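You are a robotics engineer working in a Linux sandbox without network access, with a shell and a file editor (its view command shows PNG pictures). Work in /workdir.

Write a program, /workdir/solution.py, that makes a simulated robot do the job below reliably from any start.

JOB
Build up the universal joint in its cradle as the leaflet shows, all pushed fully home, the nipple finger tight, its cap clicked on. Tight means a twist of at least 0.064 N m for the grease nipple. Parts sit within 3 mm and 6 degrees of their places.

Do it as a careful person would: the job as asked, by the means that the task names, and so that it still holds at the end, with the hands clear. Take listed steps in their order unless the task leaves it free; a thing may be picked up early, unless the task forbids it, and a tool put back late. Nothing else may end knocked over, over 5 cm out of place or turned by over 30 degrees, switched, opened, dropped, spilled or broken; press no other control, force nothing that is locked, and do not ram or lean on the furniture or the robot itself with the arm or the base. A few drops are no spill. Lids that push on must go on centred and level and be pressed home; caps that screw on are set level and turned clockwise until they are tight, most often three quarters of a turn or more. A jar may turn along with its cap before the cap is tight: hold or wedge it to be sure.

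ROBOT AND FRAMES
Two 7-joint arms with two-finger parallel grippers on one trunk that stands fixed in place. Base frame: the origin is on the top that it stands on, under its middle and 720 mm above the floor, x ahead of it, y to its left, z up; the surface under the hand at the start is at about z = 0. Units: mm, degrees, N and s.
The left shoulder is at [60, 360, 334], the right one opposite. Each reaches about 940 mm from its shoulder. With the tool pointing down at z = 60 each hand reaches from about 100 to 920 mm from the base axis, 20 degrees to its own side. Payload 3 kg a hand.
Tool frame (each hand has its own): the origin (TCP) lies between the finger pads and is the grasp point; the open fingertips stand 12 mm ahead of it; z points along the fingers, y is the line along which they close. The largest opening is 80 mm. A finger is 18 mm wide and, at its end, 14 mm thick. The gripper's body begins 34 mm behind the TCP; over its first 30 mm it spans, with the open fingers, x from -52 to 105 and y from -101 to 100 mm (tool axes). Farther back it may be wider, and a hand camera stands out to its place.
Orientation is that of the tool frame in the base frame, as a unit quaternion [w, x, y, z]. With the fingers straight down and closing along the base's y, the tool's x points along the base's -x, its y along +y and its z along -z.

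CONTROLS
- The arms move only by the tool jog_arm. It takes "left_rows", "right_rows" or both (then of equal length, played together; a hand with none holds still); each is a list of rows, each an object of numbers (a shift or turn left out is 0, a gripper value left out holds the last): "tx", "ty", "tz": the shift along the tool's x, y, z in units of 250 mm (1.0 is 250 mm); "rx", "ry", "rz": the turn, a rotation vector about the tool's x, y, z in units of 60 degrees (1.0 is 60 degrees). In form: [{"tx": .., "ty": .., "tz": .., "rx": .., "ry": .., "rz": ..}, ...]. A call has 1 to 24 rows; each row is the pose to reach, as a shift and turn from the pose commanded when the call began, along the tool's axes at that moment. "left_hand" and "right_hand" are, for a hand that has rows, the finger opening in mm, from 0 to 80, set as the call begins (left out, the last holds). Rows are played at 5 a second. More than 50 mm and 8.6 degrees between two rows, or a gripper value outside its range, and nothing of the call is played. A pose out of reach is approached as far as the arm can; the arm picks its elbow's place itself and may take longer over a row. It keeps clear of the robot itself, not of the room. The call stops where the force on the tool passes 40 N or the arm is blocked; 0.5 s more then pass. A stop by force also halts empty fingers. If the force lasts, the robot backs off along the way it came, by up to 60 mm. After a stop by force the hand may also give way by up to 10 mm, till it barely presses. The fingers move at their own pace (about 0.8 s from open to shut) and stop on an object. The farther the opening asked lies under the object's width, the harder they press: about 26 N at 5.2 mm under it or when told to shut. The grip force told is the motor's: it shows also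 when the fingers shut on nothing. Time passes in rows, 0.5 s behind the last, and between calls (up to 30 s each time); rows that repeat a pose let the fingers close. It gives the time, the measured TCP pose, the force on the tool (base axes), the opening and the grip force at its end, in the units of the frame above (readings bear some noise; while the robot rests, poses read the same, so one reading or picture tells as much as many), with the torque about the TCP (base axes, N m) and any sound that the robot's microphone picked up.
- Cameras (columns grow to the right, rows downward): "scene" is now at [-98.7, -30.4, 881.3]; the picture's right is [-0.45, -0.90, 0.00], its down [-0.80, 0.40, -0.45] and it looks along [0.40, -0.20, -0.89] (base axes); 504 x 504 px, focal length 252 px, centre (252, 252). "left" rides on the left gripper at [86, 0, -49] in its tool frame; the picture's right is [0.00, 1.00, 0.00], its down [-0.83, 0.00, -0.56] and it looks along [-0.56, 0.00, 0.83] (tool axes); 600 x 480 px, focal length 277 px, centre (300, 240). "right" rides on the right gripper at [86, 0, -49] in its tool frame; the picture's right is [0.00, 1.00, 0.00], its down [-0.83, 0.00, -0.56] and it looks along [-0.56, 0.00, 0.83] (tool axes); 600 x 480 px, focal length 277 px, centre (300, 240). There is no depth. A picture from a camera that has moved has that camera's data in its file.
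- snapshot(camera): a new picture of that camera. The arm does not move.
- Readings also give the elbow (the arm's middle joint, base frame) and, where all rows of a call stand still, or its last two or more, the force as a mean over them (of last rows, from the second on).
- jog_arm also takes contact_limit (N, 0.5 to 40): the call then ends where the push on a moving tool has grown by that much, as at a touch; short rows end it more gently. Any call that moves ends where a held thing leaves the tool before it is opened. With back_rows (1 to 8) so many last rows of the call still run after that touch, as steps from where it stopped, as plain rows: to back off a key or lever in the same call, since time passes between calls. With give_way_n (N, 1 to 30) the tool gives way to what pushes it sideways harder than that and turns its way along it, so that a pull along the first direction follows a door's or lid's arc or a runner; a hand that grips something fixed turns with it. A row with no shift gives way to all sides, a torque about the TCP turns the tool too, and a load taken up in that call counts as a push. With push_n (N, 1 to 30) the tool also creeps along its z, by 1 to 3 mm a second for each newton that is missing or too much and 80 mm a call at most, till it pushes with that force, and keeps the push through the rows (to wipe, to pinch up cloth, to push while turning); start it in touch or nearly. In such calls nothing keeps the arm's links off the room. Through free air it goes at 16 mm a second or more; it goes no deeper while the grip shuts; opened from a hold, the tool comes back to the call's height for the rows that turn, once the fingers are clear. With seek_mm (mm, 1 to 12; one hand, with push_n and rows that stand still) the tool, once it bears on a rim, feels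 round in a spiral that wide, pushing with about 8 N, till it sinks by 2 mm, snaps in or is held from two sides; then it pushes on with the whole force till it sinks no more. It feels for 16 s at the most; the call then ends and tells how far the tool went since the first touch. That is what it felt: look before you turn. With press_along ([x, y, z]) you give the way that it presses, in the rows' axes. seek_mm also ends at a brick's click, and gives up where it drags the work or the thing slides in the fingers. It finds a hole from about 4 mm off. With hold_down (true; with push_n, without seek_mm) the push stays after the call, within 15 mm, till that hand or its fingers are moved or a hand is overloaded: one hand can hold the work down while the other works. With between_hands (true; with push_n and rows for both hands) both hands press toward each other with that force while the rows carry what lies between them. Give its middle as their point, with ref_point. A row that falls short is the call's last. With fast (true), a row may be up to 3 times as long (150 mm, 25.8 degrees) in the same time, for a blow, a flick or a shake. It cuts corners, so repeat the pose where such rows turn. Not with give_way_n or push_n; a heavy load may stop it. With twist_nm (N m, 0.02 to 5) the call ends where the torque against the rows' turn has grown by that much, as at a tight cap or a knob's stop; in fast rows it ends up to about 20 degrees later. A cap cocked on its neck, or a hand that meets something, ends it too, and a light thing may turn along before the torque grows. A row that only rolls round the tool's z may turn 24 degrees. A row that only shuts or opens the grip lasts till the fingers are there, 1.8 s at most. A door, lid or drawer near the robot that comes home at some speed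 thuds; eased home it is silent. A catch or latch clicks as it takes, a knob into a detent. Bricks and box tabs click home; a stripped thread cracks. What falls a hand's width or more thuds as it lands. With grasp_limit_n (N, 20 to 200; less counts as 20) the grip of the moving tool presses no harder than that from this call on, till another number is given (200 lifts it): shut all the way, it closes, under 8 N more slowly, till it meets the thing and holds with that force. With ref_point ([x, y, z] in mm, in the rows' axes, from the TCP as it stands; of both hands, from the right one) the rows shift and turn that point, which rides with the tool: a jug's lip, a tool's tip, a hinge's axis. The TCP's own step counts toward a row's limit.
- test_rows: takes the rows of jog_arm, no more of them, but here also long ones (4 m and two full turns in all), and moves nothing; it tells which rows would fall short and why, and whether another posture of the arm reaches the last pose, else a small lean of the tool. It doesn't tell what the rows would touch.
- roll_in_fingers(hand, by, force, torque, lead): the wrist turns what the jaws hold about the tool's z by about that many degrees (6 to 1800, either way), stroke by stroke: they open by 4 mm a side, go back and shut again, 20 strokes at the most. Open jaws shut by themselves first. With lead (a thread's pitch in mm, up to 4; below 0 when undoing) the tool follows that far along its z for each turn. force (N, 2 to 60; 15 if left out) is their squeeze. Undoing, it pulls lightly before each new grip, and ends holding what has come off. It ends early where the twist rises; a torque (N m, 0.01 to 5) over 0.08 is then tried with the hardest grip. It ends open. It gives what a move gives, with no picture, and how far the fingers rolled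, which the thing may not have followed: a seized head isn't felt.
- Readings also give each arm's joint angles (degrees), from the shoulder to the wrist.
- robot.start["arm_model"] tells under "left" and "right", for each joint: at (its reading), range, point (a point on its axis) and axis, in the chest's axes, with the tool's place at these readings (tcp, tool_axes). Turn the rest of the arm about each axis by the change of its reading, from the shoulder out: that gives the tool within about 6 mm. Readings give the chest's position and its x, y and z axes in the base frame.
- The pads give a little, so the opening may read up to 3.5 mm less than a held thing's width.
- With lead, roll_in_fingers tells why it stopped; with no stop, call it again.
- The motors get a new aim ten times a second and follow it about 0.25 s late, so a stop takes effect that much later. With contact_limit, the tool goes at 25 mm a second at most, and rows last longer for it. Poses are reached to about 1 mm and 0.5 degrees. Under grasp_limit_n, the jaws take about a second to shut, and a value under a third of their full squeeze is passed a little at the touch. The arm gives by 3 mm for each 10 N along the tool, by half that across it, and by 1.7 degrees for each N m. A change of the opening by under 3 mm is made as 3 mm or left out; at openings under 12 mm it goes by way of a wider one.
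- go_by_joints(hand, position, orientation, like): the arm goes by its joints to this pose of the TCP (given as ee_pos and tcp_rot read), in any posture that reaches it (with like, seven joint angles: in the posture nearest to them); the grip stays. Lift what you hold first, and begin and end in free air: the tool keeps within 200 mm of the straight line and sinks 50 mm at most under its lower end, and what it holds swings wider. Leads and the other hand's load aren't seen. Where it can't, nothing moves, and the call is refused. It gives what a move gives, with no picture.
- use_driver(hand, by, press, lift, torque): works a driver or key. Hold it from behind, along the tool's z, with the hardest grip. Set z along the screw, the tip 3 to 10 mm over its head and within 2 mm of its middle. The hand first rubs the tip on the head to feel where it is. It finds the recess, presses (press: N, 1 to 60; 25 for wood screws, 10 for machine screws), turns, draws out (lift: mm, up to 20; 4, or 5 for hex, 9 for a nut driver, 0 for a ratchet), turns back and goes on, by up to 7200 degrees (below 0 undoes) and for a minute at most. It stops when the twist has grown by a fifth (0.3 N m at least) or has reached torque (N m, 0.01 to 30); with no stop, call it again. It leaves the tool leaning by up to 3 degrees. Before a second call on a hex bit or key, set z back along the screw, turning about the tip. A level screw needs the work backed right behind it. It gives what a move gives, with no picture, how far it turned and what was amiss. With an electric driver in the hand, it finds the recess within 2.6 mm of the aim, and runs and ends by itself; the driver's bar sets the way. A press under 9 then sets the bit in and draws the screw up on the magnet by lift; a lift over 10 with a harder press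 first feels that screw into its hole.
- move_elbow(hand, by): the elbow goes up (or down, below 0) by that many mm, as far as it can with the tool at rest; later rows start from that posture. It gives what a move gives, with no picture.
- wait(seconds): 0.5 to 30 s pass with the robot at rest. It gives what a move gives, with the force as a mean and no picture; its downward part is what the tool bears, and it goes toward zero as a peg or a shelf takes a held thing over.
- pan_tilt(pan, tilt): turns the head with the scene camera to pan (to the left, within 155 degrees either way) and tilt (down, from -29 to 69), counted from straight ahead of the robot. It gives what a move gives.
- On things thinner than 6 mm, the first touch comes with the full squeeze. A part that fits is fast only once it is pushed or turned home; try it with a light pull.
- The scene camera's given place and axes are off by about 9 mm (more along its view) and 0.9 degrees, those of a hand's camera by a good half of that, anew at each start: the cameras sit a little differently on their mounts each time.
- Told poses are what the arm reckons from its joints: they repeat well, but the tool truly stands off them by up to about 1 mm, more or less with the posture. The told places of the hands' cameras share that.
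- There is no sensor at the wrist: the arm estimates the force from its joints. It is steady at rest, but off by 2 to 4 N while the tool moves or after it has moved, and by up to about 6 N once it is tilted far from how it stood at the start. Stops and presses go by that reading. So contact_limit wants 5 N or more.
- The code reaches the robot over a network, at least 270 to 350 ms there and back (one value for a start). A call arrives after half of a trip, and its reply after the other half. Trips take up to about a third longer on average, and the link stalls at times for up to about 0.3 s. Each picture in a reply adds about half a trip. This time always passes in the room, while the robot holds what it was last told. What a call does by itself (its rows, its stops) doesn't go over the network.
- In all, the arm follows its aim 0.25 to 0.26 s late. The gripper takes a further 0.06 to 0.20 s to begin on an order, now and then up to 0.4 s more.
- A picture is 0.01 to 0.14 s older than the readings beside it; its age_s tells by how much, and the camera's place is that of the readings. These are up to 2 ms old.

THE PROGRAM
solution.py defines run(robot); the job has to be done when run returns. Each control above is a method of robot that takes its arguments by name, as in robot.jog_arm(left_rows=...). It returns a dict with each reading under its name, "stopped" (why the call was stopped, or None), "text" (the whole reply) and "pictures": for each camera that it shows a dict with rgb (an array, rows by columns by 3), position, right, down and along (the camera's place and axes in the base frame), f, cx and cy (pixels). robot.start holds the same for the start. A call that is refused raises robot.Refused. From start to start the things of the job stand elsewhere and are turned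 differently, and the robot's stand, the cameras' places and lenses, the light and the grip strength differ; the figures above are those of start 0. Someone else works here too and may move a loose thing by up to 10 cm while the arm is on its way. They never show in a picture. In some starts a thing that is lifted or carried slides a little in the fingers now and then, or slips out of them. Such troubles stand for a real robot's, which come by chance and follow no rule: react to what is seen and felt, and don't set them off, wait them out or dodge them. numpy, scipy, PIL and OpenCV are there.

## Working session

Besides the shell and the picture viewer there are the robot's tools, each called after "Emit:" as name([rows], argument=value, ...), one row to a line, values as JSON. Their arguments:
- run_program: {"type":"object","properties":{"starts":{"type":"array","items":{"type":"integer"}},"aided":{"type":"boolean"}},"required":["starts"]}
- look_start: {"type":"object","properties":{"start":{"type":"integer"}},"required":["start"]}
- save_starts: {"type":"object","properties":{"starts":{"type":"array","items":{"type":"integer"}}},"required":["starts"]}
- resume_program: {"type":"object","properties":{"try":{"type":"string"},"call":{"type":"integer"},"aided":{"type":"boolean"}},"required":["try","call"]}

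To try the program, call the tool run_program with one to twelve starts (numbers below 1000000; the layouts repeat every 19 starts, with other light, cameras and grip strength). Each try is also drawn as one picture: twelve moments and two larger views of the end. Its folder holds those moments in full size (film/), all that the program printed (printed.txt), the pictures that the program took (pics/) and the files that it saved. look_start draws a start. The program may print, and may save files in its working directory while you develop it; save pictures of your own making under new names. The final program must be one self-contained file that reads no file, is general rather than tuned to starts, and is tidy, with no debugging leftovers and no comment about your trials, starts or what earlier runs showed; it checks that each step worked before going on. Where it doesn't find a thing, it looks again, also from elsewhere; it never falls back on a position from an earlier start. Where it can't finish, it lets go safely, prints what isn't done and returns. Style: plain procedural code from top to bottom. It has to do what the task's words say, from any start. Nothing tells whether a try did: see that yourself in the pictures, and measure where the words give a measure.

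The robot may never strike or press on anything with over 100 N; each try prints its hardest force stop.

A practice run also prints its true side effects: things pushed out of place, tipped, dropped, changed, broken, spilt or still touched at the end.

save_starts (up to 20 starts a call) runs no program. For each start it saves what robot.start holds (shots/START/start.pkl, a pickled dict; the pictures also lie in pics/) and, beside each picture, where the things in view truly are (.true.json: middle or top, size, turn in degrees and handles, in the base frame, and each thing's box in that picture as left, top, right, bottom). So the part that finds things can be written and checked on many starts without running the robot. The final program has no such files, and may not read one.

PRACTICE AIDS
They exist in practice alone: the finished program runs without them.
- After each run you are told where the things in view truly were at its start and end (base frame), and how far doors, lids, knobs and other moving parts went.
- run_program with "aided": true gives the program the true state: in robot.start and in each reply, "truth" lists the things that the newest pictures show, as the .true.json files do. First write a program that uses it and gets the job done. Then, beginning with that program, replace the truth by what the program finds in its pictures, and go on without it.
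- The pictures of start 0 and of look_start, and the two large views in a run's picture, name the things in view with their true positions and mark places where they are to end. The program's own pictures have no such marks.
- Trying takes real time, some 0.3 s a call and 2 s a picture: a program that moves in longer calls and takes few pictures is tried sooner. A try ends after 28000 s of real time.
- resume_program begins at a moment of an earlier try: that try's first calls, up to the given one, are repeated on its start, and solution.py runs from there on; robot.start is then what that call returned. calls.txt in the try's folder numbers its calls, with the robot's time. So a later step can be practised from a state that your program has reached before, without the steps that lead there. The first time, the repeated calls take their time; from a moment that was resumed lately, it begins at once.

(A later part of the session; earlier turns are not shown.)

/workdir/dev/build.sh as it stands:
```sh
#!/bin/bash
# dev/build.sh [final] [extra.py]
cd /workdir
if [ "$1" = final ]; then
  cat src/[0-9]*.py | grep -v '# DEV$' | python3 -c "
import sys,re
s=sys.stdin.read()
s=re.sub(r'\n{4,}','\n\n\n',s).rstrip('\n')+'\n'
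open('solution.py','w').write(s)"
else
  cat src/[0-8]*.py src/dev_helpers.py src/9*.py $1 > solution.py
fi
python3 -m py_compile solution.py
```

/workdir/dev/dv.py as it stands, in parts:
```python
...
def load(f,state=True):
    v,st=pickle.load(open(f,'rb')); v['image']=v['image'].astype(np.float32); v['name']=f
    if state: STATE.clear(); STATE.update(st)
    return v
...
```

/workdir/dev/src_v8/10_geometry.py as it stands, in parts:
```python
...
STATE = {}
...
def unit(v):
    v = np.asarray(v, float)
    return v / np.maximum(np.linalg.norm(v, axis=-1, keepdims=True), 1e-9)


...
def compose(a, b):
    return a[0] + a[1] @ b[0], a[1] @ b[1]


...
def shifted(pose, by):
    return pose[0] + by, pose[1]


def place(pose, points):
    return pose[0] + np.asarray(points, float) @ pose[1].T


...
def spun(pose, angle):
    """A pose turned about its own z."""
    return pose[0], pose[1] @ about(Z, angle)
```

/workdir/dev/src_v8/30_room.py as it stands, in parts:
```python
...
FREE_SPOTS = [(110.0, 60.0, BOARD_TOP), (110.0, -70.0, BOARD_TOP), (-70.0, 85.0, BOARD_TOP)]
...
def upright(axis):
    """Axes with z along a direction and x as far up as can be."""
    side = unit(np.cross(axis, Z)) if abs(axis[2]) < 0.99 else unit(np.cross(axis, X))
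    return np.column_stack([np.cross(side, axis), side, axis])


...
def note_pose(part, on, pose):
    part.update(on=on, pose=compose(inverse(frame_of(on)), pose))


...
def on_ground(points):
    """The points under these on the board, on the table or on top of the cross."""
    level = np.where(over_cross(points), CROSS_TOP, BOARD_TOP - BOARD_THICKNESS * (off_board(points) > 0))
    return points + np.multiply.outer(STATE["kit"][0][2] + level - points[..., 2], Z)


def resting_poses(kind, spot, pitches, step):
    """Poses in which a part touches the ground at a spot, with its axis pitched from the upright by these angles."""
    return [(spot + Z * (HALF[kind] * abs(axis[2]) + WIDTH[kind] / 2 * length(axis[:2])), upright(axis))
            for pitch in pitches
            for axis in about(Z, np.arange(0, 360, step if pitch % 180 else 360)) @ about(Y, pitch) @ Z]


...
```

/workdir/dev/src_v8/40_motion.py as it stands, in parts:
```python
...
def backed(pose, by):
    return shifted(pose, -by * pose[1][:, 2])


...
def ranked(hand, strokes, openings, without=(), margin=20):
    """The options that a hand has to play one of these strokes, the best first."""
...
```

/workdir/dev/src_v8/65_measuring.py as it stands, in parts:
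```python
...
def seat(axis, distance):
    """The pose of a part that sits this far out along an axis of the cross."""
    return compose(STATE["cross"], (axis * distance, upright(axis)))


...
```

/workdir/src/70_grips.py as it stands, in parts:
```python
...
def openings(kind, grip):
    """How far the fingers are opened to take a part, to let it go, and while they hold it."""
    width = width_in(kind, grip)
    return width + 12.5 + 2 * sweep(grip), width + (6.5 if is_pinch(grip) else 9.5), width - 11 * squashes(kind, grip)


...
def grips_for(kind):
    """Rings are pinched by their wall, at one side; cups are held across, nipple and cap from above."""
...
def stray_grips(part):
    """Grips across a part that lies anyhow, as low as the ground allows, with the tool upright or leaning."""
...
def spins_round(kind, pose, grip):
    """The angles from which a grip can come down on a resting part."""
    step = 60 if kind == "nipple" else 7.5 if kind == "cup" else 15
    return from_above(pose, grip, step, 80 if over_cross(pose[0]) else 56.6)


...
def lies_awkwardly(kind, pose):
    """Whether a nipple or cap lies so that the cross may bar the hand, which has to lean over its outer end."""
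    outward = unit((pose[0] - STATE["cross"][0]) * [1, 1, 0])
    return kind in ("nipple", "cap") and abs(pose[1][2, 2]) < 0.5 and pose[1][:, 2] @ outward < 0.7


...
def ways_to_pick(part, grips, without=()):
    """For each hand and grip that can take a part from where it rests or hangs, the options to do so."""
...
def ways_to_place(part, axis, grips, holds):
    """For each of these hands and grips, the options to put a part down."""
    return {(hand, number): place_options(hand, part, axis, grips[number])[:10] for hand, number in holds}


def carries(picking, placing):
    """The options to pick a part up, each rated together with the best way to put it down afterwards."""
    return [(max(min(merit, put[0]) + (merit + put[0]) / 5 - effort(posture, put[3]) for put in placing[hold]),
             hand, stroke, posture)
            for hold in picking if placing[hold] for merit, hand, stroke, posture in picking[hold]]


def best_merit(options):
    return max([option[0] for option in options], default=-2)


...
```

```bash
cd /workdir; cat src/70_grips*
```

```text
# ---------------------------------------------------------------- ways to hold and to push a part
# A grip is a tool pose in the frame of the part.

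SIDE_ON = np.column_stack([Z, Y, -X])
PUSH_OPENING = {"dust ring": 26.0, "seal": 26.0, "cup": 20.0, "cap": 0.0}

# How far from the middle of the cross a part is still clear of its seat, from where on it stays when let go,
# and how far in the hand takes it.
CLEAR = {"dust ring": 71.0, "seal": 71.0, "cup": 82.0, "nipple": 35.0, "cap": 47.0}
ENGAGED = {"dust ring": 58.7, "seal": 58.7, "cup": 66.0, "nipple": 29.8, "cap": 37.0}
TAKEN_TO = {"dust ring": 54.0, "seal": 57.3, "cup": 53.0, "nipple": 25.5, "cap": 28.0}

# The angles from the upright at which a part may be set down outside a holder, the better first.
REST_PITCHES = {"dust ring": [(0, 180)], "seal": [(0, 180)], "cup": [(0,), (90,), (180,)],
                "nipple": [(90,), (0,)], "cap": [(0,), (90,), (180,)]}

FAIR_MERIT = 0.2
POOR_MERIT = -0.6


def squashes(kind, grip):
    """A seal that is held across goes oval, so it can be carried that way but not fitted."""
    return kind == "seal" and not is_pinch(grip)


def sweep(grip):
    """How far to one side of the hand a part stands; the closing finger sweeps it to the middle."""
    return abs(inverse(grip)[0][1])


def openings(kind, grip):
    """How far the fingers are opened to take a part, to let it go, and while they hold it."""
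    width = width_in(kind, grip)
    return width + 12.5 + 2 * sweep(grip), width + (6.5 if is_pinch(grip) else 9.5), width - 11 * squashes(kind, grip)


def both_ways(grips):
    return [spun(grip, angle) for grip in grips for angle in (0, 180)]


def tip_depth(tilt):
    """How far the lowest corner of the fingertips lies under the TCP when the tool leans."""
    return FINGERTIP * np.cos(np.radians(tilt)) + PAD_HALF_WIDTH * abs(np.sin(np.radians(tilt)))


def from_the_end(tip_height, tilts):
    """Grips from the outer end of a part, with the lowest corner of the fingertips at a height along it."""
    return both_ways((Z * (tip_height + tip_depth(tilt)), about(Y, tilt - 90) @ SIDE_ON) for tilt in tilts)


def grips_for(kind):
    """Rings are pinched by their wall, at one side; cups are held across, nipple and cap from above."""
    if kind in RINGS:
        return [compose(grip, (-X * 21.6, np.eye(3))) for grip in both_ways([spun((X * 7, SIDE_ON), 90)])]
    if kind == "cup":
        return both_ways((X * (tip_depth(tilt) - 9), about(Y, tilt) @ SIDE_ON) for tilt in range(-40, 1, 10))
    if kind == "nipple":
        return from_the_end(-3.5, [0, 15, 30, 45])
    leaning = [shifted(grip, X * 6) for grip in from_the_end(-5, [25, 40, 52])]
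    aside = [shifted(grip, (7, side * 26, 0)) for grip in from_the_end(-5, [23]) for side in (-1, 1)]
    return from_the_end(-5, [0, 15]) + leaning + aside


def stray_grips(part):
    """Grips across a part that lies anyhow, as low as the ground allows, with the tool upright or leaning."""
    centre, axes = pose_of(part)
    raised = over_cross(centre)
    low = centre - Z * min(7, centre[2] - on_ground(centre)[2] - (1.5 if raised else 0.8))
    leans = (0, 25, 35, 43, 50) + (65, 75) * bool(raised)
    grasps = []
    for side, lean in itertools.product((-axes[:, 1], axes[:, 1])[:1 if abs(axes[2, 2]) > 0.98 else 2], leans):
        ahead = unit(np.cross(side, Z))
        tool = np.column_stack([-ahead, np.cross(Z, ahead), -Z]) @ about(Y, -lean)
        # The lower corner of the fingertips comes under the middle of a ring, and short of it on thicker parts.
        short = 2 * PAD_HALF_WIDTH * np.cos(np.radians(lean)) - 8
        if part["kind"] in RINGS and lean:
            short = min(short, 0)
        grasps.append((low - ahead * short - tool @ (PAD_HALF_WIDTH, 0, FINGERTIP), tool))
    camera_up = [grasp for grasp in both_ways(grasps) if grasp[1][2, 0] > -0.6]
    return [compose(inverse((centre, axes)), grasp) for grasp in camera_up]


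def rescue_grips(kind, cover):
    """Grips of all sorts, across a part and along it, that hold a point of it this far inside the edge of the pads."""
    span, wall = min(HALF[kind] - 0.5, WIDTH[kind] / 4), RADIUS[kind] - 3.5 if RADIUS[kind] > 10 else 0
    across = [(axes, np.outer([-span, span], Z)) for axes in about(Y, np.arange(0, 360, 15)) @ SIDE_ON]
    along = [(SIDE_ON @ about(Z, angle), circle(wall, 24)) for angle in (-90, 90)]
    return [[(min(points, key=lambda point: point @ axes @ (side, 0, 1))
              - axes @ (side * (PAD_HALF_WIDTH - cover), 0, FINGERTIP - cover), axes)
             for axes, points in sort for side in (-1, 0, 1)] for sort in (across, along)]


def pushes_for(kind):
    """Tool poses that touch a part's outer face: astride the journal, or with the fingertips on the cap."""
    if kind == "cap":
        return from_the_end(HALF[kind], [0, 15, 30])
    return both_ways([(X * 3.5 + Z * (HALF[kind] + PAD_HALF_WIDTH), SIDE_ON)])


def from_above(pose, grip, step, lean=56.6):
    """The angles by which a grip may be turned round a part so that the hand leans no more than this."""
    return [angle for angle in np.arange(0, 360, step)
            if angle_between(compose(spun(pose, angle), grip)[1][:, 2], -Z) < lean]


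def lifting(grasp, lift):
    """The stroke that comes down to a grasp, lifts what it holds and backs away."""
    free = shifted(grasp, Z * lift)
    return [backed(grasp, 60), grasp, free, backed(free, 55)]


def spins_round(kind, pose, grip):
    """The angles from which a grip can come down on a resting part."""
    step = 60 if kind == "nipple" else 7.5 if kind == "cup" else 15
    return from_above(pose, grip, step, 80 if over_cross(pose[0]) else 56.6)


def pick_strokes(kind, pose, grip):
    """Strokes that come down on a resting part and take it up."""
    strokes = []
    for angle in spins_round(kind, pose, grip):
        # A hand that leans sideways takes a cup higher up, to keep its lower finger off the frame.
        rise = min(13.5 * abs(np.sin(np.radians(angle))), 3.5) if kind == "cup" and abs(pose[1][2, 2]) < 0.5 else 0
        strokes.append(lifting(compose(spun(pose, angle), shifted(grip, X * rise)), 20))
    return strokes


def seat_strokes(axis, grip, outer, inner):
    """Strokes that come down beside a seat and then go in along it. The hand does not lean in over the cross."""
    strokes = []
    for angle in from_above(seat(axis, 0), grip, 30 if axis[2] else 15) if grip[1][2, 2] < 0.12 else []:
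        start, end = (compose(spun(seat(axis, distance), angle), grip) for distance in (outer, inner))
        strokes.append([backed(start, 40), start, end, backed(end, 60)])
    return strokes


def lies_awkwardly(kind, pose):
    """Whether a nipple or cap lies so that the cross may bar the hand, which has to lean over its outer end."""
    outward = unit((pose[0] - STATE["cross"][0]) * [1, 1, 0])
    return kind in ("nipple", "cap") and abs(pose[1][2, 2]) < 0.5 and pose[1][:, 2] @ outward < 0.7


def free_rests(part):
    """Groups of poses in which a part may be set down to be gripped anew, the better first.

    A ring that lies on top of the cross leaves room for the steep grip that it takes to stand it in a holder.
    The last groups lie a little over the ground, for grips in which the fingertips stand out beyond the part.
    """
    kind = part["kind"]
    holders = [compose(STATE["kit"], (centre, axes @ about(X, flip)))
               for centre, axes in holder_poses(kind) for flip in (0, 180)[:1 + (kind != "nipple")]]
    spots = on_ground(place(STATE["kit"], [(0, 0, 0)] if kind in RINGS else FREE_SPOTS))
    groups = [[rest for spot in spots for rest in resting_poses(kind, spot + Z * height, pitches, 90)
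               if height or not lies_awkwardly(kind, rest)]
              for height in (0, 7) for pitches in REST_PITCHES[kind]]
    taken = [pose_of(other)[0] for other in others(parts_on("kit"), [part])]
    return [[rest for rest in rests if all(length(rest[0] - centre) > 30 for centre in taken)]
            for rests in [holders] + groups if rests]


def place_options(hand, part, axis, grip):
    """The options to put a part on a seat or, without an axis, to set it down."""
    kind, fingers = part["kind"], openings(part["kind"], grip)[1:]
    grip = compose(grip, (inverse(grip)[0] * Y, np.eye(3)))
    if axis is not None:
        return ranked(hand, seat_strokes(axis, grip, CLEAR[kind], max(TAKEN_TO[kind], HOME[kind])), fingers, [part])
    for rank, rests in enumerate(free_rests(part)):
        ends = [shifted(compose(spun(rest, angle), grip), Z * 3)
                for rest in rests for angle in spins_round(kind, rest, grip)]
        options = ranked(hand, [[backed(end, 60), end] for end in ends], fingers, [part])
        if options:
            return [(merit - 0.7 * rank, *rest) for merit, *rest in options]
    return []


def ways_to_pick(part, grips, without=()):
    """For each hand and grip that can take a part from where it rests or hangs, the options to do so."""
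    kind, pose, ways = part["kind"], pose_of(part), {}
    for hand, (number, grip) in itertools.product(HANDS, enumerate(grips)):
        if part["on"] == "cross":
            distance = distance_out(pose, part["seat"])
            strokes = [stroke[::-1] for stroke in seat_strokes(part["seat"], grip, CLEAR[kind], distance)]
        else:
            strokes = pick_strokes(kind, pose, grip)
        options = ranked(hand, strokes, openings(kind, grip)[::2], [part, *without])
        if options:
            ways[hand, number] = [(merit - sweep(grip) / 200, *rest) for merit, *rest in options[:10]]
    return ways


def ways_to_place(part, axis, grips, holds):
    """For each of these hands and grips, the options to put a part down."""
    return {(hand, number): place_options(hand, part, axis, grips[number])[:10] for hand, number in holds}


def carries(picking, placing):
    """The options to pick a part up, each rated together with the best way to put it down afterwards."""
    return [(max(min(merit, put[0]) + (merit + put[0]) / 5 - effort(posture, put[3]) for put in placing[hold]),
             hand, stroke, posture)
            for hold in picking if placing[hold] for merit, hand, stroke, posture in picking[hold]]


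def best_merit(options):
    return max([option[0] for option in options], default=-2)


def seats_for(part):
    """The goal of a part, then the free journals on which it could change hands or grips, then None for the board."""
    taken = [fitted["seat"] for fitted in parts_on("cross") if fitted["kind"] == part["kind"]]
    free = [axis for axis in JOURNALS if all(axis @ other < 1 for other in taken + [part["goal"]])]
    return [part["goal"]] + ([] if part["goal"][2] else free) + [None]


def onward_merit(part, axis):
    """How well a part that hung on this journal could be taken on to its goal."""
    hung = {**part, "on": "cross", "seat": axis, "pose": (axis * TAKEN_TO[part["kind"]], upright(axis))}
    grips = grips_for(part["kind"])
    picking = ways_to_pick(hung, grips)
    return best_merit(carries(picking, ways_to_place(hung, part["goal"], grips, picking)))


def things_round(part):
    centre = pose_of(part)[0]
    return sorted(obstacles([part]), key=lambda thing: length(thing[0] - centre))[:40]


def open_ways(part):
    """Shifts along the board that nothing bars, each with the merit of picking the part up there, the best first."""
    centre, ways = pose_of(part)[0], []
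    for way in circle(45, 12):
        end = resting_poses(part["kind"], on_ground(centre + way), [0], 360)[0]
        path = np.linspace(on_ground(centre + way * 0.4), on_ground(end[0]), 4)[None] + Z * 8
        if (off_board(np.vstack([centre, end[0] + circle(15, 4)])).max() == 0
                and cylinder_gap((path, np.full(4, RADIUS[part["kind"]] - 3)), things_round(part)) > 0):
            there = {**part, "pose": compose(inverse(STATE["kit"]), end)}
            picking = ways_to_pick(there, stray_grips(there)[::2], [part])
            ways.append((best_merit(sum(picking.values(), [])), way))
    return sorted(ways, key=lambda way: -way[0])


def drag_options(part):
    """The options to set one fingertip on a part, or in the hole of a ring, and draw it out of a tight spot."""
    kind, (centre, axes), options = part["kind"], pose_of(part), []
    top, play = 2 * centre - on_ground(centre), 0
    if kind in RINGS and abs(axes[2, 2]) > 0.7:
        top, play = centre + Z * HALF[kind], 7
    presses = []
    for yaw, pitch, roll in itertools.product(range(0, 360, 15), range(-65, 66, 10), (-30, -15, -3, 3, 15, 30)):
        tool = about(Z, yaw) @ DOWN @ about(Y, pitch) @ about(X, roll)
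        edge = tool @ (np.sign(-tool[2]) * (PAD_HALF_WIDTH, 46, FINGERTIP))
        presses.append((top - tool[:, 2] * [play, play, 0] - edge, tool))
    presses = [press for press, gap in zip(presses, grasp_gaps(presses, [80], things_round(part))[0]) if gap > 0]
    for worth, way in open_ways(part):
        strokes = [[backed(shifted(press, Z * 5), 50), press, shifted(press, way),
                    backed(shifted(press, way + Z * 8), 50)] for press in presses[::len(presses) // 80 + 1]]
        options += [(min(merit, worth), *rest)
                    for hand in HANDS for merit, *rest in ranked(hand, strokes, [80], [part], 8)]
        if best_merit(options) > 0:
            break
    return options


def rescue_options(part):
    """The options to get a part out of a tight spot in any grip that will hold it, the firmer the better."""
    kind, pose, things, options = part["kind"], pose_of(part), things_round(part), []
    for cover in (6, 3.5, 2.5):
        for grips in rescue_grips(kind, cover):
            grasps = [compose(spun(pose, angle), grip) for grip in grips for angle in from_above(pose, grip, 15, 76)]
            fingers = np.add(width_in(kind, grips[0]), (0, 6))
            raised = [shifted(grasp, Z * 12) for grasp in grasps]
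            gaps = grasp_gaps(grasps + raised, fingers, things)[0] if grasps else []
            strokes = [lifting(grasp, 12 if raised_gap > 0 else 4)
                       for grasp, gap, raised_gap in zip(grasps, gaps, gaps[len(grasps):]) if gap > 0]
            options += [(merit - (6 - cover) / 8, *rest) for hand in HANDS
                        for merit, *rest in ranked(hand, strokes[::len(strokes) // 100 + 1], fingers, [part], 8)]
        if best_merit(options) > FAIR_MERIT:
            break
    return options


def plan_carry(part):
    """The best plan for a part: its merit, the seat to take it to, and the options to pick it up for that."""
    hanging, plans = part["on"] == "cross", []
    for grips, drawback in [(grips_for(part["kind"]), 0), (stray_grips(part), 0.2)][:2 - hanging]:
        picking = ways_to_pick(part, grips)
        seats = seats_for(part)[:None if drawback or hanging else -1]
        for axis in [None] if squashes(part["kind"], grips[0]) else seats:
            options = carries(picking, ways_to_place(part, axis, grips, picking))
            merit, detour = best_merit(options), 0 if axis is part["goal"] else 0.5 if axis is None else 0.15
            if options and detour and axis is not None:
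                merit = min(merit, onward_merit(part, axis))
            if merit > FAIR_MERIT - 0.4 * (hanging and not detour):
                return merit, axis, options
            plans.append((merit - drawback - detour if merit > -2 else -9, axis, options))
        if max(plan[0] for plan in plans) > -0.2:
            break
    if not hanging and max(plan[0] for plan in plans) < POOR_MERIT:
        options = rescue_options(part)
        plans.append((best_merit(options) - 1.5 if options else -9, None, options))
    return max(plans, key=lambda plan: plan[0])


def share_out(parts):
    """These parts in the order of the journals that get them, so that the hardest carry is the easiest."""
    grips = grips_for(parts[0]["kind"])
    picking = [ways_to_pick(part, grips) for part in parts]
    placing = [ways_to_place(parts[0], axis, grips, set().union(*picking)) for axis in JOURNALS]
    table = np.array([[best_merit(carries(picks, puts)) for puts in placing] for picks in picking])
    print('   share', parts[0]["kind"], '\n', table.round(2))  # DEV
    table[:, 0] = np.maximum(table[:, 0], np.minimum(table[:, 1:].max(axis=1), FAIR_MERIT))
    orders = itertools.permutations(range(len(parts)))
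    return [parts[k] for k in max(orders, key=lambda order: sorted(table[order, range(len(parts))].round(2)))]
```

```bash
cd /workdir; cat dev/t_far.py; cat src/80_steps.py | sed -n 1,200p; cat src/90_run.py; grep -n "def effort" -A12 src/*.py; grep -n "def ranked" -A32 src/*.py; nproc
```

```text
exec(open('/workdir/dev/fin.py').read())
load('/workdir/runs/048_start4021/v021.pkl'); STATE['tried']=[]
nip,cap=STATE['parts'][-2:]
def show(tag,part):
    t=time.time(); m,axis,o=plan_carry(part); d=best_merit(drag_options(part)) if m<POOR_MERIT else None
    builtins.print(tag,round(m,2),axis,len(o),round(best_merit(o),2),'drag',d,round(time.time()-t),flush=True)
    if o and axis is None:
        _,hand,stroke,_=max(o,key=lambda x:x[0]); grip=compose(inverse(pose_of(part)),stroke[1])
        p=place_options(hand,part,None,grip)
        if p: r=compose(p[0][2][1],inverse(grip)); builtins.print('    ->',round(p[0][0],2),r[0].round(),r[1][:,2].round(2),flush=True)
if sys.argv[1]=='0':
    def begin_best(robot,options): builtins.print('   options',len(options),round(best_merit(options),2),flush=True); return None,None
    for g in [(555,-263,8),(590,-100,8)]:
        builtins.print(g); examine(type('R',(),{'start':{}})(),'nipple',np.array(g,float))
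    note_pose(nip,'kit',(np.array([553.8,-264.3,7.6]),upright(unit([0.45,0.89,0])))); show('far nipple',nip)
    note_pose(nip,'kit',(np.array([440,-255,22.6]),upright(unit([-1,0.2,0])))); show('inward nipple',nip)
else:
    note_pose(nip,'cross',seat(Z,23)); nip.update(seat=Z,home=True); cap['goal']=Z
    show('far cap',cap)
    for tag,c,a in [('inward',(445,-256,22),(-.94,-.34,0)),('down',(438,-255,22),(0,0,-1)),('down2',(433,-109,22),(0,0,-1)),('side',(438,-261,22),(-.63,.78,0))]:
        note_pose(cap,'kit',(np.array(c,float),upright(unit(a)))); show(tag,cap)


# ---------------------------------------------------------------- the steps

def withdraw(robot, hand, opening=None):
    """Backs the tool out along its fingers, first opening them if asked."""
    here = aimed_pose(hand)
    waiting = [] if opening is None else [(here, 1)] * 4
    move(robot, hand, *waiting, (backed(here, 22), 8), (backed(here, 60), 20), opening=opening)


def come_down(robot, hand, goal, opening, tolerance, short=0):
    """Lines the tool up over a goal and lowers it there. Tells whether it got there, or stopped only this far short."""
    above = backed(goal, min(30, length(goal[0] - aimed_pose(hand)[0])))
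    free = move(robot, hand, (above, 5), (backed(goal, 6), 5), (goal, 2), opening=opening, contact_limit=8)
    there = settle(robot, hand, tolerance) if free else length(tool_pose(hand)[0] - goal[0]) < short
    if not there:
        withdraw(robot, hand)
    return there


def feel_along(robot, hand, start, end):
    """Moves a held part from start to end in small circles that die away, so that it finds its way on or in."""
    offsets = circle(1, 4) @ upright(unit(end[0] - start[0])).T
    shares = np.arange(1, 25) / 24
    radii = np.interp((1 - shares) * length(end[0] - start[0]), (1.5, 3), (0, 1.5))
    poses = [shifted(start, (end[0] - start[0]) * shares[k] + offsets[k % 4] * radii[k]) for k in range(24)]
    return jog(robot, hand, poses, contact_limit=12)


def tip_height(pose, opening):
    """How far the fingertips are over the ground."""
    corners = place(pose, [(x * PAD_HALF_WIDTH, y * (opening / 2 + 14), FINGERTIP) for x in (-1, 1) for y in (-1, 1)])
    return (corners - on_ground(corners))[:, 2].min()


def drag(robot, part, options):
    """Draws a part out of a tight spot with a fingertip."""
    hand, stroke = begin_best(robot, options)
    if hand is None:
        return
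    before = pose_of(part)[0]
    measure_resting(take_view(robot, hand), part)
    press = shifted(stroke[1], pose_of(part)[0] - before)
    if come_down(robot, hand, shifted(press, Z * 5), 80, 1.4):
        move(robot, hand, (shifted(press, -Z * 12), 0.8), contact_limit=6)
        take_view(robot, hand)  # DEV
        drawn = shifted(aimed_pose(hand), stroke[2][0] - stroke[1][0])
        move(robot, hand, (drawn, 3), push_n=5, press_along=(-press[1][2]).tolist(), contact_limit=15)
        take_view(robot, hand)  # DEV
        STATE["aim"][hand] = None
        move(robot, hand, (shifted(aimed_pose(hand), Z * 8), 4))
        withdraw(robot, hand)


def pick_up(robot, part):
    """Takes a part from where it rests or hangs, in a grip that suits its next seat."""
    kind = part["kind"]
    merit, axis, options = plan_carry(part)
    print('   plan', axis, len(options), round(merit, 2), round(best_merit(options), 2))  # DEV
    drags = drag_options(part) if merit < POOR_MERIT and part["on"] == "kit" else []
    if drags and best_merit(drags) - 0.7 > merit:
        print('   drag', round(best_merit(drags), 2))  # DEV
        drag(robot, part, drags)
        note_lost(part)
        return
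    hand, stroke = begin_best(robot, options)
    if hand is None:
        note_lost(part)
        return
    grip = compose(inverse(pose_of(part)), stroke[1])
    opening, _, width = openings(kind, grip)
    if stroke_gaps(stroke, [opening], obstacles([part]))[0] <= 0:
        opening -= 6.5
    stroke = [compose(inverse(pose_of(part)), pose) for pose in stroke]
    view = take_view(robot, hand)
    if not (check_seat(view, part) if part["on"] == "cross" else measure_resting(view, part)):
        note_lost(part)
        return
    _, grasp, free, away = (compose(pose_of(part), pose) for pose in stroke)
    low = tip_height(grasp, opening) < 1.8 and not over_cross(grasp[0])
    if not come_down(robot, hand, shifted(grasp, Z * 3 * low), opening, 0.9 if is_pinch(grip) else 1.4, 2):
        note_lost(part)
        return
    if low:
        move(robot, hand, (shifted(grasp, -Z * 4), 0.6), contact_limit=6)
        note_pose(part, "kit", shifted(pose_of(part), -Z * tip_height(tool_pose(hand), opening)))
    if abs(set_fingers(robot, hand, width * squashes(kind, grip)) - width + 0.7) > 2.7:
        withdraw(robot, hand, opening)
        note_lost(part)
        return
    note_pose(part, hand, pose_of(part))
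    part.update(pose=(part["pose"][0] * [1, 0, 1], part["pose"][1]), seat=axis, home=False)
    part["taken at"] = part["pose"][0]
    move(robot, hand, (free, 7), (away, 20))


def tool_for(part, pose):
    """The tool pose, turned as little as can be, that gives a held part the middle and the axis of a pose."""
    tool = aimed_pose(part["on"])[1]
    tool = swing(tool @ part["pose"][1][:, 2], pose[1][:, 2]) @ tool
    return pose[0] - tool @ part["pose"][0], tool


def seating_pose(part, distance):
    return tool_for(part, seat(part["seat"], distance))


def slide_on(robot, part):
    """Moves a held part in along its seat. Rings, and cups or nipples that would not go on, feel their way.

    The camera cannot tell how far from it a ring is, so one that would not go on is tried farther and nearer.
    """
    hand, kind = part["on"], part["kind"]
    if kind in RINGS:
        sight = unit(part["pose"][0] - STATE["mount"][hand][0])
        axis = part["pose"][1][:, 2]
        part = {**part, "pose": shifted(part["pose"], (sight - axis * (sight @ axis)) * (0, 2, -2)[part["misses"] % 3])}
    start, end = (seating_pose(part, distance) for distance in (CLEAR[kind], TAKEN_TO[kind]))
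    if kind in RINGS or kind != "cap" and part["misses"]:
        touch, span = (CROSS_TOP, (2, -4.5)) if kind == "nipple" else (JOURNAL_END, (0.5, -10))
        near, over = (seating_pose(part, touch + HALF[kind] + by) for by in span)
        if not (move(robot, hand, (start, 2), (near, 2), contact_limit=8) and feel_along(robot, hand, near, over)):
            return
        start = over
    step = max(0.9, length(end[0] - start[0]) / 20)
    move(robot, hand, (start, 2), (end, step), contact_limit=16 if kind == "cap" else 8)


def put_back(robot, part):
    """Sets a held part down, in a holder if it can. It may tip or roll then, so it counts as lost."""
    hand, kind, grip = part["on"], part["kind"], inverse(part["pose"])
    stroke = begin_best(robot, place_options(hand, part, None, grip))[1]
    if stroke is None:
        return
    rest = compose(shifted(stroke[1], -Z * 3), part["pose"])
    if not is_pinch(grip) and not squashes(kind, grip):
        measure_held(take_view(robot, hand), part)
    end = tool_for(part, rest)
    if come_down(robot, hand, shifted(end, Z * 14), None, 1.2) and part["on"] == hand:
        feel_along(robot, hand, aimed_pose(hand), end)
        note_lost(part)
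        withdraw(robot, hand, openings(kind, grip)[1])


def holds_well(view, part, cover=()):
    """Measures a held part. Tells whether it is still gripped well enough to be fitted."""
    seen = measure_held(view, part, cover)
    return not is_pinch(inverse(part["pose"])) or seen and length(part["pose"][0] - part["taken at"]) < 4


def put_on(robot, part):
    """Takes a held part to its seat, slides or presses it on and lets go."""
    hand, kind, grip = part["on"], part["kind"], inverse(part["pose"])
    for axis in [part["seat"]] + seats_for(part)[1:]:
        if axis is None or begin_best(robot, place_options(hand, part, axis, grip))[0] or part["on"] != hand:
            break
    part["seat"] = axis
    if axis is None or part["on"] != hand:
        return
    view = take_view(robot, hand)
    if not holds_well(view, part):
        part["seat"] = None
        return
    if not measure_cross(view):
        find_cross_again(robot, [hand])
        return
    if not come_down(robot, hand, seating_pose(part, CLEAR[kind]), None, 1.2) or part["on"] != hand:
        return
    view = take_view(robot, hand)
    measure_cross(view)
    # The cap cannot be told from the nipple right behind it, so it is not measured again here.
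    well_held = kind == "cap" or holds_well(view, part, moved(cross_model() + CROSS_BODY, STATE["cross"]))
    STATE["heard"] = ""
    start = seating_pose(part, CLEAR[kind])
    if well_held:
        slide_on(robot, part)
    distance = distance_out(pose_of(part), axis)
    print('   taken to', distance.round(2), STATE["heard"])  # DEV
    if kind == "nipple" and 'truth' in robot.start: print('   TRUE', pose_of(part)[0].round(1), STATE["cross"][0].round(1), near(robot.snapshot(camera=hand), pose_of(part)[0], 32))  # DEV
    unsnapped = kind == "cap" and "snap" not in STATE["heard"] and part["misses"] % 3 < 2
    # The nipple drops only 2 mm into its hole, which is hard to tell. Once it has felt for the hole, it is let go.
    leeway = 2.2 * (kind == "nipple" and part["misses"] > 0)
    if part["on"] == hand and (distance > ENGAGED[kind] + leeway or unsnapped):
        move(robot, hand, (start, 4))
        withdraw(robot, hand)
        part["misses"] += 1
        if part["misses"] % 3 == 0 or not well_held:
            part["seat"] = None
        return
    if part["on"] == hand:
        note_pose(part, "cross", seat(axis, distance))
        part["fast"] = "snap" in STATE["heard"]
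    withdraw(robot, hand, openings(kind, grip)[1])
    if part["on"] == "cross":
        check_seat(take_view(robot, hand), part)


def at_goal(part):
    return part["on"] == "cross" and np.array_equal(part["seat"], part["goal"])


# ---------------------------------------------------------------- the job

def take_stock(start):
    STATE.update(readings=start, aim={}, heard="", tried=[], parts=list_parts())
    STATE["mount"] = {"scene": (np.zeros(3), np.eye(3)), "left": NOMINAL_MOUNT, "right": NOMINAL_MOUNT}
    STATE["shoulder"], STATE["told offset"] = {}, {}
    for hand in HANDS:
        STATE["shoulder"][hand] = np.add(start["chest position"], start["arm_model"][hand]["point"][0])
        told_tool = compose(told_camera(start["pictures"][hand]), inverse(NOMINAL_MOUNT))
        STATE["told offset"][hand] = told_tool[0] - reading(hand, "ee_pos")


def note_cap(views):
    """Notes where the cap stands, if these pictures show it, so that the hands keep clear of it."""
    sightings = [found for view in views for found in spot(view, "cap", 70) if found[0] > 0.65]
    print('cap', [(round(float(score), 2), pose[0].round()) for score, pose in sightings])  # DEV
    if sightings:
        centre = max(sightings, key=lambda found: found[0])[1][0]
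        note_pose(STATE["parts"][-1], "kit", (centre, np.eye(3)))


def build_joint(robot):
    """Does the steps of the leaflet in their order. Gives what went wrong, or None."""
    overviews = find_kit(robot)
    if not overviews:
        return "the kit was not found"
    measure_kit(overviews)
    note_cap(overviews)
    make_room(robot)
    due = []
    for kind in HOME:
        parts = [part for part in STATE["parts"] if part["kind"] == kind]
        for part, axis in zip(share_out(parts), JOURNALS) if len(parts) > 1 else [(parts[0], Z)]:
            part["goal"] = axis
            due.append(part)
        if kind == "cap":
            note_lost(parts[0])  # It stands loose, so it is looked for anew.
        due = dev_filter(due)  # DEV
        failed = finish(robot, due)
        if failed:
            return f"a {failed['kind']} could not be fitted"
    return None


def clear_hands(robot):
    """Sets down whatever is still held, and takes both arms out of the way."""
    for _ in range(3):
        for part in parts_on(*HANDS):
            put_back(robot, part)
    for hand in HANDS:
        park(robot, hand)


def run(robot):
    robot = Counted(robot); to_log()  # DEV
    take_stock(robot.start)
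    try:
        trouble = build_joint(robot)
    except robot.Refused as refusal:
        trouble = f"a move was refused ({refusal})"
    clear_hands(robot)
    if trouble:
        undone = ", ".join(part["kind"] for part in STATE["parts"] if not part["home"])
        print(f"Not finished: {trouble}. Still to be fitted: {undone}.")
    else:
        print("The universal joint is built up.")
    print('END', STATE["readings"]["t"], 'calls', CALLS[0])  # DEV
src/40_motion.py:196:def effort(a, b):
src/40_motion.py-197-    """The merit that a move between two postures costs."""
src/40_motion.py-198-    return abs(a - b).max() / 900
src/40_motion.py-199-
src/40_motion.py-200-
src/40_motion.py-201-def ways_to_play(hand, stroke, things, margin):
src/40_motion.py-202-    """Clearly different postures in which to begin a stroke, as (merit, posture), the best first."""
src/40_motion.py-203-    chain = [postures(hand, stroke[0])[::2]]
src/40_motion.py-204-    for pose in stroke[1:]:
src/40_motion.py-205-        ahead = postures(hand, pose) if len(chain[0]) else []
src/40_motion.py-206-        if not len(ahead):
src/40_motion.py-207-            return []
src/40_motion.py-208-        steps = length(chain[-1][:, None] - ahead)
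src/40_motion.py:227:def ranked(hand, strokes, openings, without=(), margin=20):
src/40_motion.py-228-    """The options that a hand has to play one of these strokes, the best first."""
src/40_motion.py-229-    options, things = [], obstacles(without)
src/40_motion.py-230-    gaps = [stroke_gaps(stroke, openings, things) for stroke in strokes]
src/40_motion.py-231-    plenty = min(max([finger_gap for gap, finger_gap in gaps if gap > 0], default=0), 4)
src/40_motion.py-232-    for stroke, (gap, finger_gap) in zip(strokes, gaps):
src/40_motion.py-233-        if gap > 0:
src/40_motion.py-234-            cost = (max(0, 8 - gap) / 16 + max(0, plenty - finger_gap) / 10 + 0.3 * repeats(stroke)
src/40_motion.py-235-                    + angle_between(stroke[0][1][:, 2], -Z) / 150)
src/40_motion.py-236-            options += [(merit - cost, hand, stroke, posture)
src/40_motion.py-237-                        for merit, posture in ways_to_play(hand, stroke, things, margin)]
src/40_motion.py-238-    return sorted(options, key=lambda option: -option[0])
src/40_motion.py-239-
src/40_motion.py-240-
src/40_motion.py-241-def begin_best(robot, options):
src/40_motion.py-242-    """Takes a hand to the start of the best stroke that the robot can play. Gives hand and stroke, or None twice."""
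src/40_motion.py-243-    def worth(option):
src/40_motion.py-244-        merit, hand, stroke, posture = option
src/40_motion.py-245-        aims = {**PARKED, hand: posture}
src/40_motion.py-246-        return merit - sum(effort(reading(arm, "joint angles"), aims[arm]) for arm in HANDS)
src/40_motion.py-247-
src/40_motion.py-248-    load = len(parts_on(*HANDS))
src/40_motion.py-249-    for _ in range(5):
src/40_motion.py-250-        if not options or len(parts_on(*HANDS)) < load:
src/40_motion.py-251-            break
src/40_motion.py-252-        merit, hand, stroke, posture = max(options, key=worth)
src/40_motion.py-253-        print(f'   begin {hand} merit {merit:.2f} at', stroke[1][0].round(1), 'z', stroke[1][1][:, 2].round(2), 'x', stroke[1][1][:, 0].round(2))  # DEV
src/40_motion.py-254-        STATE["tried"].append(stroke[1])
src/40_motion.py-255-        if park(robot, other_hand(hand)) and travel(robot, hand, posture):
src/40_motion.py-256-            text = robot.test_rows(**{f"{hand}_rows": rows_to(hand, stroke)})["text"]
src/40_motion.py-257-            if "short" not in text:
src/40_motion.py-258-                return hand, stroke
src/40_motion.py-259-            print('   stroke refused', posture.round(), text)  # DEV
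2
```

```bash
cd /workdir; cat dev/fin.py | head -30; cat > dev/t_far2.py <<'EOF'
exec(open('/workdir/dev/fin.py').read())
load('/workdir/runs/048_start4021/v021.pkl'); STATE['tried']=[]
nip,cap=STATE['parts'][-2:]
P=builtins.print
def show(tag,part):
    t=time.time()
    for name,grips in (('reg',grips_for(part['kind'])),('stray',stray_grips(part))):
        picking=ways_to_pick(part,grips)
        P(tag,name,'pick',len(picking),round(best_merit(sum(picking.values(),[])),2),flush=True)
        for axis in (part['goal'],None):
            placing=ways_to_place(part,axis,grips,picking)
            o=carries(picking,placing)
            P('    ',axis,'place',round(best_merit(sum(placing.values(),[])),2),'carry',round(best_merit(o),2),round(time.time()-t),flush=True)
if sys.argv[1]=='0':
    note_pose(nip,'kit',(np.array([440,-255,22.6]),upright(unit([-1,0.2,0])))); show('inward nipple',nip)
    note_pose(nip,'cross',seat(Z,23)); nip.update(seat=Z,home=True); cap['goal']=Z
    note_pose(cap,'kit',(np.array((445,-256,22),float),upright(unit((-.94,-.34,0))))); show('inward',cap)
else:
    note_pose(nip,'cross',seat(Z,23)); nip.update(seat=Z,home=True); cap['goal']=Z
    for tag,c,a in [('down',(438,-255,22),(0,0,-1)),('side',(438,-261,22),(-.63,.78,0))]:
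        note_pose(cap,'kit',(np.array(c,float),upright(unit(a)))); show(tag,cap)
EOF
dev/build.sh; (timeout 150 python3 dev/t_far2.py 0 > /tmp/f0.txt 2>&1 &) ; timeout 150 python3 dev/t_far2.py 1 > /tmp/f1.txt 2>&1; sleep 5; cat /tmp/f0.txt /tmp/f1.txt; grep -n "def resting_poses" -A14 src/*.py; grep -n "FREE_SPOTS" src/*.py
```

```text
exec(open('/workdir/dev/dv.py').read())
import json,builtins
def shown(*a,**k): pass
def pic_view(run,name,opening=80):
    p=json.load(open(f'/workdir/runs/{run}/pics/{name}.json')); p['rgb']=cv2.imread(f'/workdir/runs/{run}/pics/{name}.png')[:,:,::-1]
    h=name.split('_')[1]; STATE['readings'][h+'_opening']=opening
    v=view_of(h,p); v['name']=name+'.png'; return v
inward nipple reg pick 0 -2
     [0. 0. 1.] place -2 carry -2 0
     None place -2 carry -2 0
inward nipple stray pick 8 0.8
     [0. 0. 1.] place -2 carry -2 0
     None place -1.18 carry -1.33 1
inward reg pick 0 -2
     [0. 0. 1.] place -2 carry -2 0
     None place -2 carry -2 0
inward stray pick 8 0.81
     [0. 0. 1.] place -2 carry -2 1
     None place -1.99 carry -2.25 3
down reg pick 0 -2
     [0. 0. 1.] place -2 carry -2 0
     None place -2 carry -2 0
down stray pick 14 0.81
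     [0. 0. 1.] place -2 carry -2 2
     None place -0.59 carry -0.54 6
side reg pick 0 -2
     [0. 0. 1.] place -2 carry -2 0
     None place -2 carry -2 0
side stray pick 9 0.78
     [0. 0. 1.] place -2 carry -2 1
     None place -1.88 carry -2.16 3
src/30_room.py:124:def resting_poses(kind, spot, pitches, step):
src/30_room.py-125-    """Poses in which a part touches the ground at a spot, with its axis pitched from the upright by these angles."""
src/30_room.py-126-    return [(spot + Z * (HALF[kind] * abs(axis[2]) + WIDTH[kind] / 2 * length(axis[:2])), upright(axis))
src/30_room.py-127-            for pitch in pitches
src/30_room.py-128-            for axis in about(Z, np.arange(0, 360, step if pitch % 180 else 360)) @ about(Y, pitch) @ Z]
src/30_room.py-129-
src/30_room.py-130-
src/30_room.py-131-def board_gap(balls):
src/30_room.py-132-    """The gap to the board and the table."""
src/30_room.py-133-    above = balls[0][..., 2] - STATE["kit"][0][2] - BOARD_TOP
src/30_room.py-134-    gaps = np.minimum(np.hypot(off_board(balls[0]), np.maximum(above, 0)), above + BOARD_THICKNESS)
src/30_room.py-135-    return (gaps - balls[1]).min(axis=1)
src/30_room.py-136-
src/30_room.py-137-
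src/30_room.py-138-def clutter_height(points, radii, near):
src/30_room.py:30:FREE_SPOTS = [(110.0, 60.0, BOARD_TOP), (110.0, -70.0, BOARD_TOP), (-70.0, 85.0, BOARD_TOP)]
src/70_grips.py:154:    spots = on_ground(place(STATE["kit"], [(0, 0, 0)] if kind in RINGS else FREE_SPOTS))
```

```bash
cd /workdir; cat > dev/t_far3.py <<'EOF'
exec(open('/workdir/dev/fin.py').read())
load('/workdir/runs/048_start4021/v021.pkl'); STATE['tried']=[]
nip,cap=STATE['parts'][-2:]
P=builtins.print
def show(tag,part):
    kind=part['kind']; grips=stray_grips(part); picking=ways_to_pick(part,grips)
    P(tag,[(h,n,round(o[0][0],2)) for (h,n),o in picking.items()])
    for spot in on_ground(place(STATE['kit'],FREE_SPOTS)):
      for height in (0,7):
        row=[]
        for rest in resting_poses(kind,spot+Z*height,(90,),30):
            best=-9; ok=0
            for hand,n in picking:
                grip=grips[n]; fingers=openings(kind,grip)[1:]
                ends=[shifted(compose(spun(rest,a),grip),Z*3) for a in spins_round(kind,rest,grip)]
                o=ranked(hand,[[backed(e,60),e] for e in ends],fingers,[part])
                best=max(best,best_merit(o))
            row.append(f"{best:5.2f}{'a' if lies_awkwardly(kind,rest) else ' '}")
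        P('  ',spot.round(),height,' '.join(row),flush=True)
P(STATE['cross'][0].round())
if sys.argv[1]=='0':
    note_pose(nip,'kit',(np.array([440,-255,22.6]),upright(unit([-1,0.2,0])))); show('inward nipple',nip)
else:
    note_pose(nip,'cross',seat(Z,23)); nip.update(seat=Z,home=True); cap['goal']=Z
    note_pose(cap,'kit',(np.array((445,-256,22),float),upright(unit((-.94,-.34,0))))); show('inward',cap)
EOF
(timeout 100 python3 dev/t_far3.py 0 > /tmp/f0.txt 2>&1 &) ; timeout 100 python3 dev/t_far3.py 1 > /tmp/f1.txt 2>&1; sleep 3; cat /tmp/f0.txt /tmp/f1.txt; grep -n "def on_ground" -A8 src/*.py; grep -n "def stroke_gaps" -A16 src/*.py;  grep -n "def grasp_gaps" -A22 src/*.py; grep -n "^HALF\|^WIDTH\|^RADIUS" src/*.py
```

```text
[ 329. -185.   93.]
inward nipple [('left', 0, np.float64(0.52)), ('left', 9, np.float64(0.47)), ('right', 0, np.float64(0.56)), ('right', 2, np.float64(0.41)), ('right', 3, np.float64(0.8)), ('right', 5, np.float64(0.73)), ('right', 6, np.float64(0.67)), ('right', 9, np.float64(0.51))]
   [ 439. -125.   15.] 0 -2.00  -2.00  -2.00  -2.00a -2.00a  0.65a  0.79a  0.81a  0.79a  0.54a -2.00a -2.00a
   [ 439. -125.   15.] 7 -2.00  -2.00  -2.00  -2.00a -2.00a  0.65a  0.80a  0.81a  0.79a  0.48a -2.00a -2.00a
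   [ 439. -255.   15.] 0 -2.00  -2.00a -2.00a  0.67a  0.79a  0.80a  0.81a  0.67a -2.00a -2.00a -2.00  -2.00 
   [ 439. -255.   15.] 7 -2.00  -2.00a -2.00a  0.67a  0.87a  0.93a  0.92a  0.59a -2.00a -2.00a -2.00  -2.00 
   [ 259. -100.   15.] 0 -0.33a -2.00a -2.00a -2.00  -2.00  -2.00  -2.00a -2.00a -2.00a  0.79a  0.76a  0.48a
   [ 259. -100.   15.] 7 -2.00a -2.00a -2.00a -2.00  -2.00  -2.00  -2.00a -2.00a -2.00a  0.79a  0.78a  0.44a
[ 329. -185.   93.]
inward [('left', 2, np.float64(0.35)), ('left', 3, np.float64(0.75)), ('left', 5, np.float64(0.67)), ('left', 6, np.float64(-0.07)), ('right', 2, np.float64(0.41)), ('right', 3, np.float64(0.81)), ('right', 5, np.float64(0.74)), ('right', 6, np.float64(0.68))]
   [ 439. -125.   15.] 0 -2.00  -2.00  -2.00  -2.00a -2.00a  0.65a  0.79a  0.81a  0.79a  0.54a -2.00a -2.00a
   [ 439. -125.   15.] 7 -2.00  -2.00  -2.00  -2.00a -2.00a  0.68a  0.80a  0.81a  0.79a  0.70a -2.00a -2.00a
   [ 439. -255.   15.] 0 -2.00  -2.00a -2.00a  0.67a  0.79a  0.80a  0.81a  0.67a -2.00a -2.00a -2.00  -2.00 
   [ 439. -255.   15.] 7 -2.00  -2.00a -2.00a  0.70a  0.78a  0.80a  0.81a  0.66a -2.00a -2.00a -2.00  -2.00 
   [ 259. -100.   15.] 0  0.68a -2.00a -2.00a -2.00  -2.00  -2.00  -2.00a -2.00a -2.00a  0.79a  0.76a  0.71a
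   [ 259. -100.   15.] 7  0.67a -2.00a -2.00a -2.00  -2.00  -2.00  -2.00a -2.00a -2.00a  0.79a  0.78a  0.75a
src/30_room.py:118:def on_ground(points):
src/30_room.py-119-    """The points under these on the board, on the table or on top of the cross."""
src/30_room.py-120-    level = np.where(over_cross(points), CROSS_TOP, BOARD_TOP - BOARD_THICKNESS * (off_board(points) > 0))
src/30_room.py-121-    return points + np.multiply.outer(STATE["kit"][0][2] + level - points[..., 2], Z)
src/30_room.py-122-
src/30_room.py-123-
src/30_room.py-124-def resting_poses(kind, spot, pitches, step):
src/30_room.py-125-    """Poses in which a part touches the ground at a spot, with its axis pitched from the upright by these angles."""
src/30_room.py-126-    return [(spot + Z * (HALF[kind] * abs(axis[2]) + WIDTH[kind] / 2 * length(axis[:2])), upright(axis))
src/30_room.py:171:def stroke_gaps(stroke, openings, things):
src/30_room.py-172-    """How clear the hand and its fingers stay on their way through these poses."""
src/30_room.py-173-    if grasp_gaps(stroke[:2], openings, things)[0].min() < 0:
src/30_room.py-174-        return -1, -1
src/30_room.py-175-    poses = [pose for a, b in zip(stroke, stroke[1:]) for pose in line(a, b, 12)]
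src/30_room.py-176-    return np.min(grasp_gaps(poses, openings, things), axis=1)
src/30_room.py-177-
src/30_room.py-178-
src/30_room.py-179-def arm_gap(frames, things):
src/30_room.py-180-    """How clear forearm and wrist are of these things and of the board, for each posture."""
src/30_room.py-181-    balls = balls_of(frames[2:], [FOREARM_BALLS, WRIST_BALLS, FLANGE_BALLS])
src/30_room.py-182-    return np.minimum(cylinder_gap(balls, things), board_gap(balls))
src/30_room.py-183-
src/30_room.py-184-
src/30_room.py-185-def travel_slack(hand, joints, things):
src/30_room.py-186-    """For many postures, how much more room of each sort there is than travelling needs."""
src/30_room.py-187-    frames = link_frames(hand, joints)
src/30_room.py:159:def grasp_gaps(poses, openings, things):
src/30_room.py-160-    """How clear of these things the hand is in each of these poses, and how clear its fingers are.
src/30_room.py-161-
src/30_room.py-162-    The first figure is below zero if anything would touch, the ground included.
src/30_room.py-163-    """
src/30_room.py-164-    frame = tool_frames(poses)
src/30_room.py-165-    body = balls_of(frame, [HAND_BALLS])
src/30_room.py-166-    fingers = balls_of(frame, [np.vstack([finger_balls(opening) for opening in openings])])
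src/30_room.py-167-    body_gap, finger_gap = np.minimum(cylinder_gap(body, things), ground_gap(body, 15)), cylinder_gap(fingers, things)
src/30_room.py-168-    return np.where(np.minimum(finger_gap, board_gap(fingers)) < 0, -1, body_gap - 3), finger_gap
src/30_room.py-169-
src/30_room.py-170-
src/30_room.py-171-def stroke_gaps(stroke, openings, things):
src/30_room.py-172-    """How clear the hand and its fingers stay on their way through these poses."""
src/30_room.py-173-    if grasp_gaps(stroke[:2], openings, things)[0].min() < 0:
src/30_room.py-174-        return -1, -1
src/30_room.py-175-    poses = [pose for a, b in zip(stroke, stroke[1:]) for pose in line(a, b, 12)]
src/30_room.py-176-    return np.min(grasp_gaps(poses, openings, things), axis=1)
src/30_room.py-177-
src/30_room.py-178-
src/30_room.py-179-def arm_gap(frames, things):
src/30_room.py-180-    """How clear forearm and wrist are of these things and of the board, for each posture."""
src/30_room.py-181-    balls = balls_of(frames[2:], [FOREARM_BALLS, WRIST_BALLS, FLANGE_BALLS])
src/30_room.py:20:RADIUS = {"dust ring": 18.0, "seal": 17.5, "cup": 19.0, "nipple": 8.5, "cap": 7.0}
src/30_room.py:21:HALF = {"dust ring": 2.5, "seal": 3.0, "cup": 13.5, "nipple": 13.0, "cap": 7.0}
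src/30_room.py:22:WIDTH = {"dust ring": 36.0, "seal": 35.0, "cup": 38.0, "nipple": 15.0, "cap": 14.0}
```

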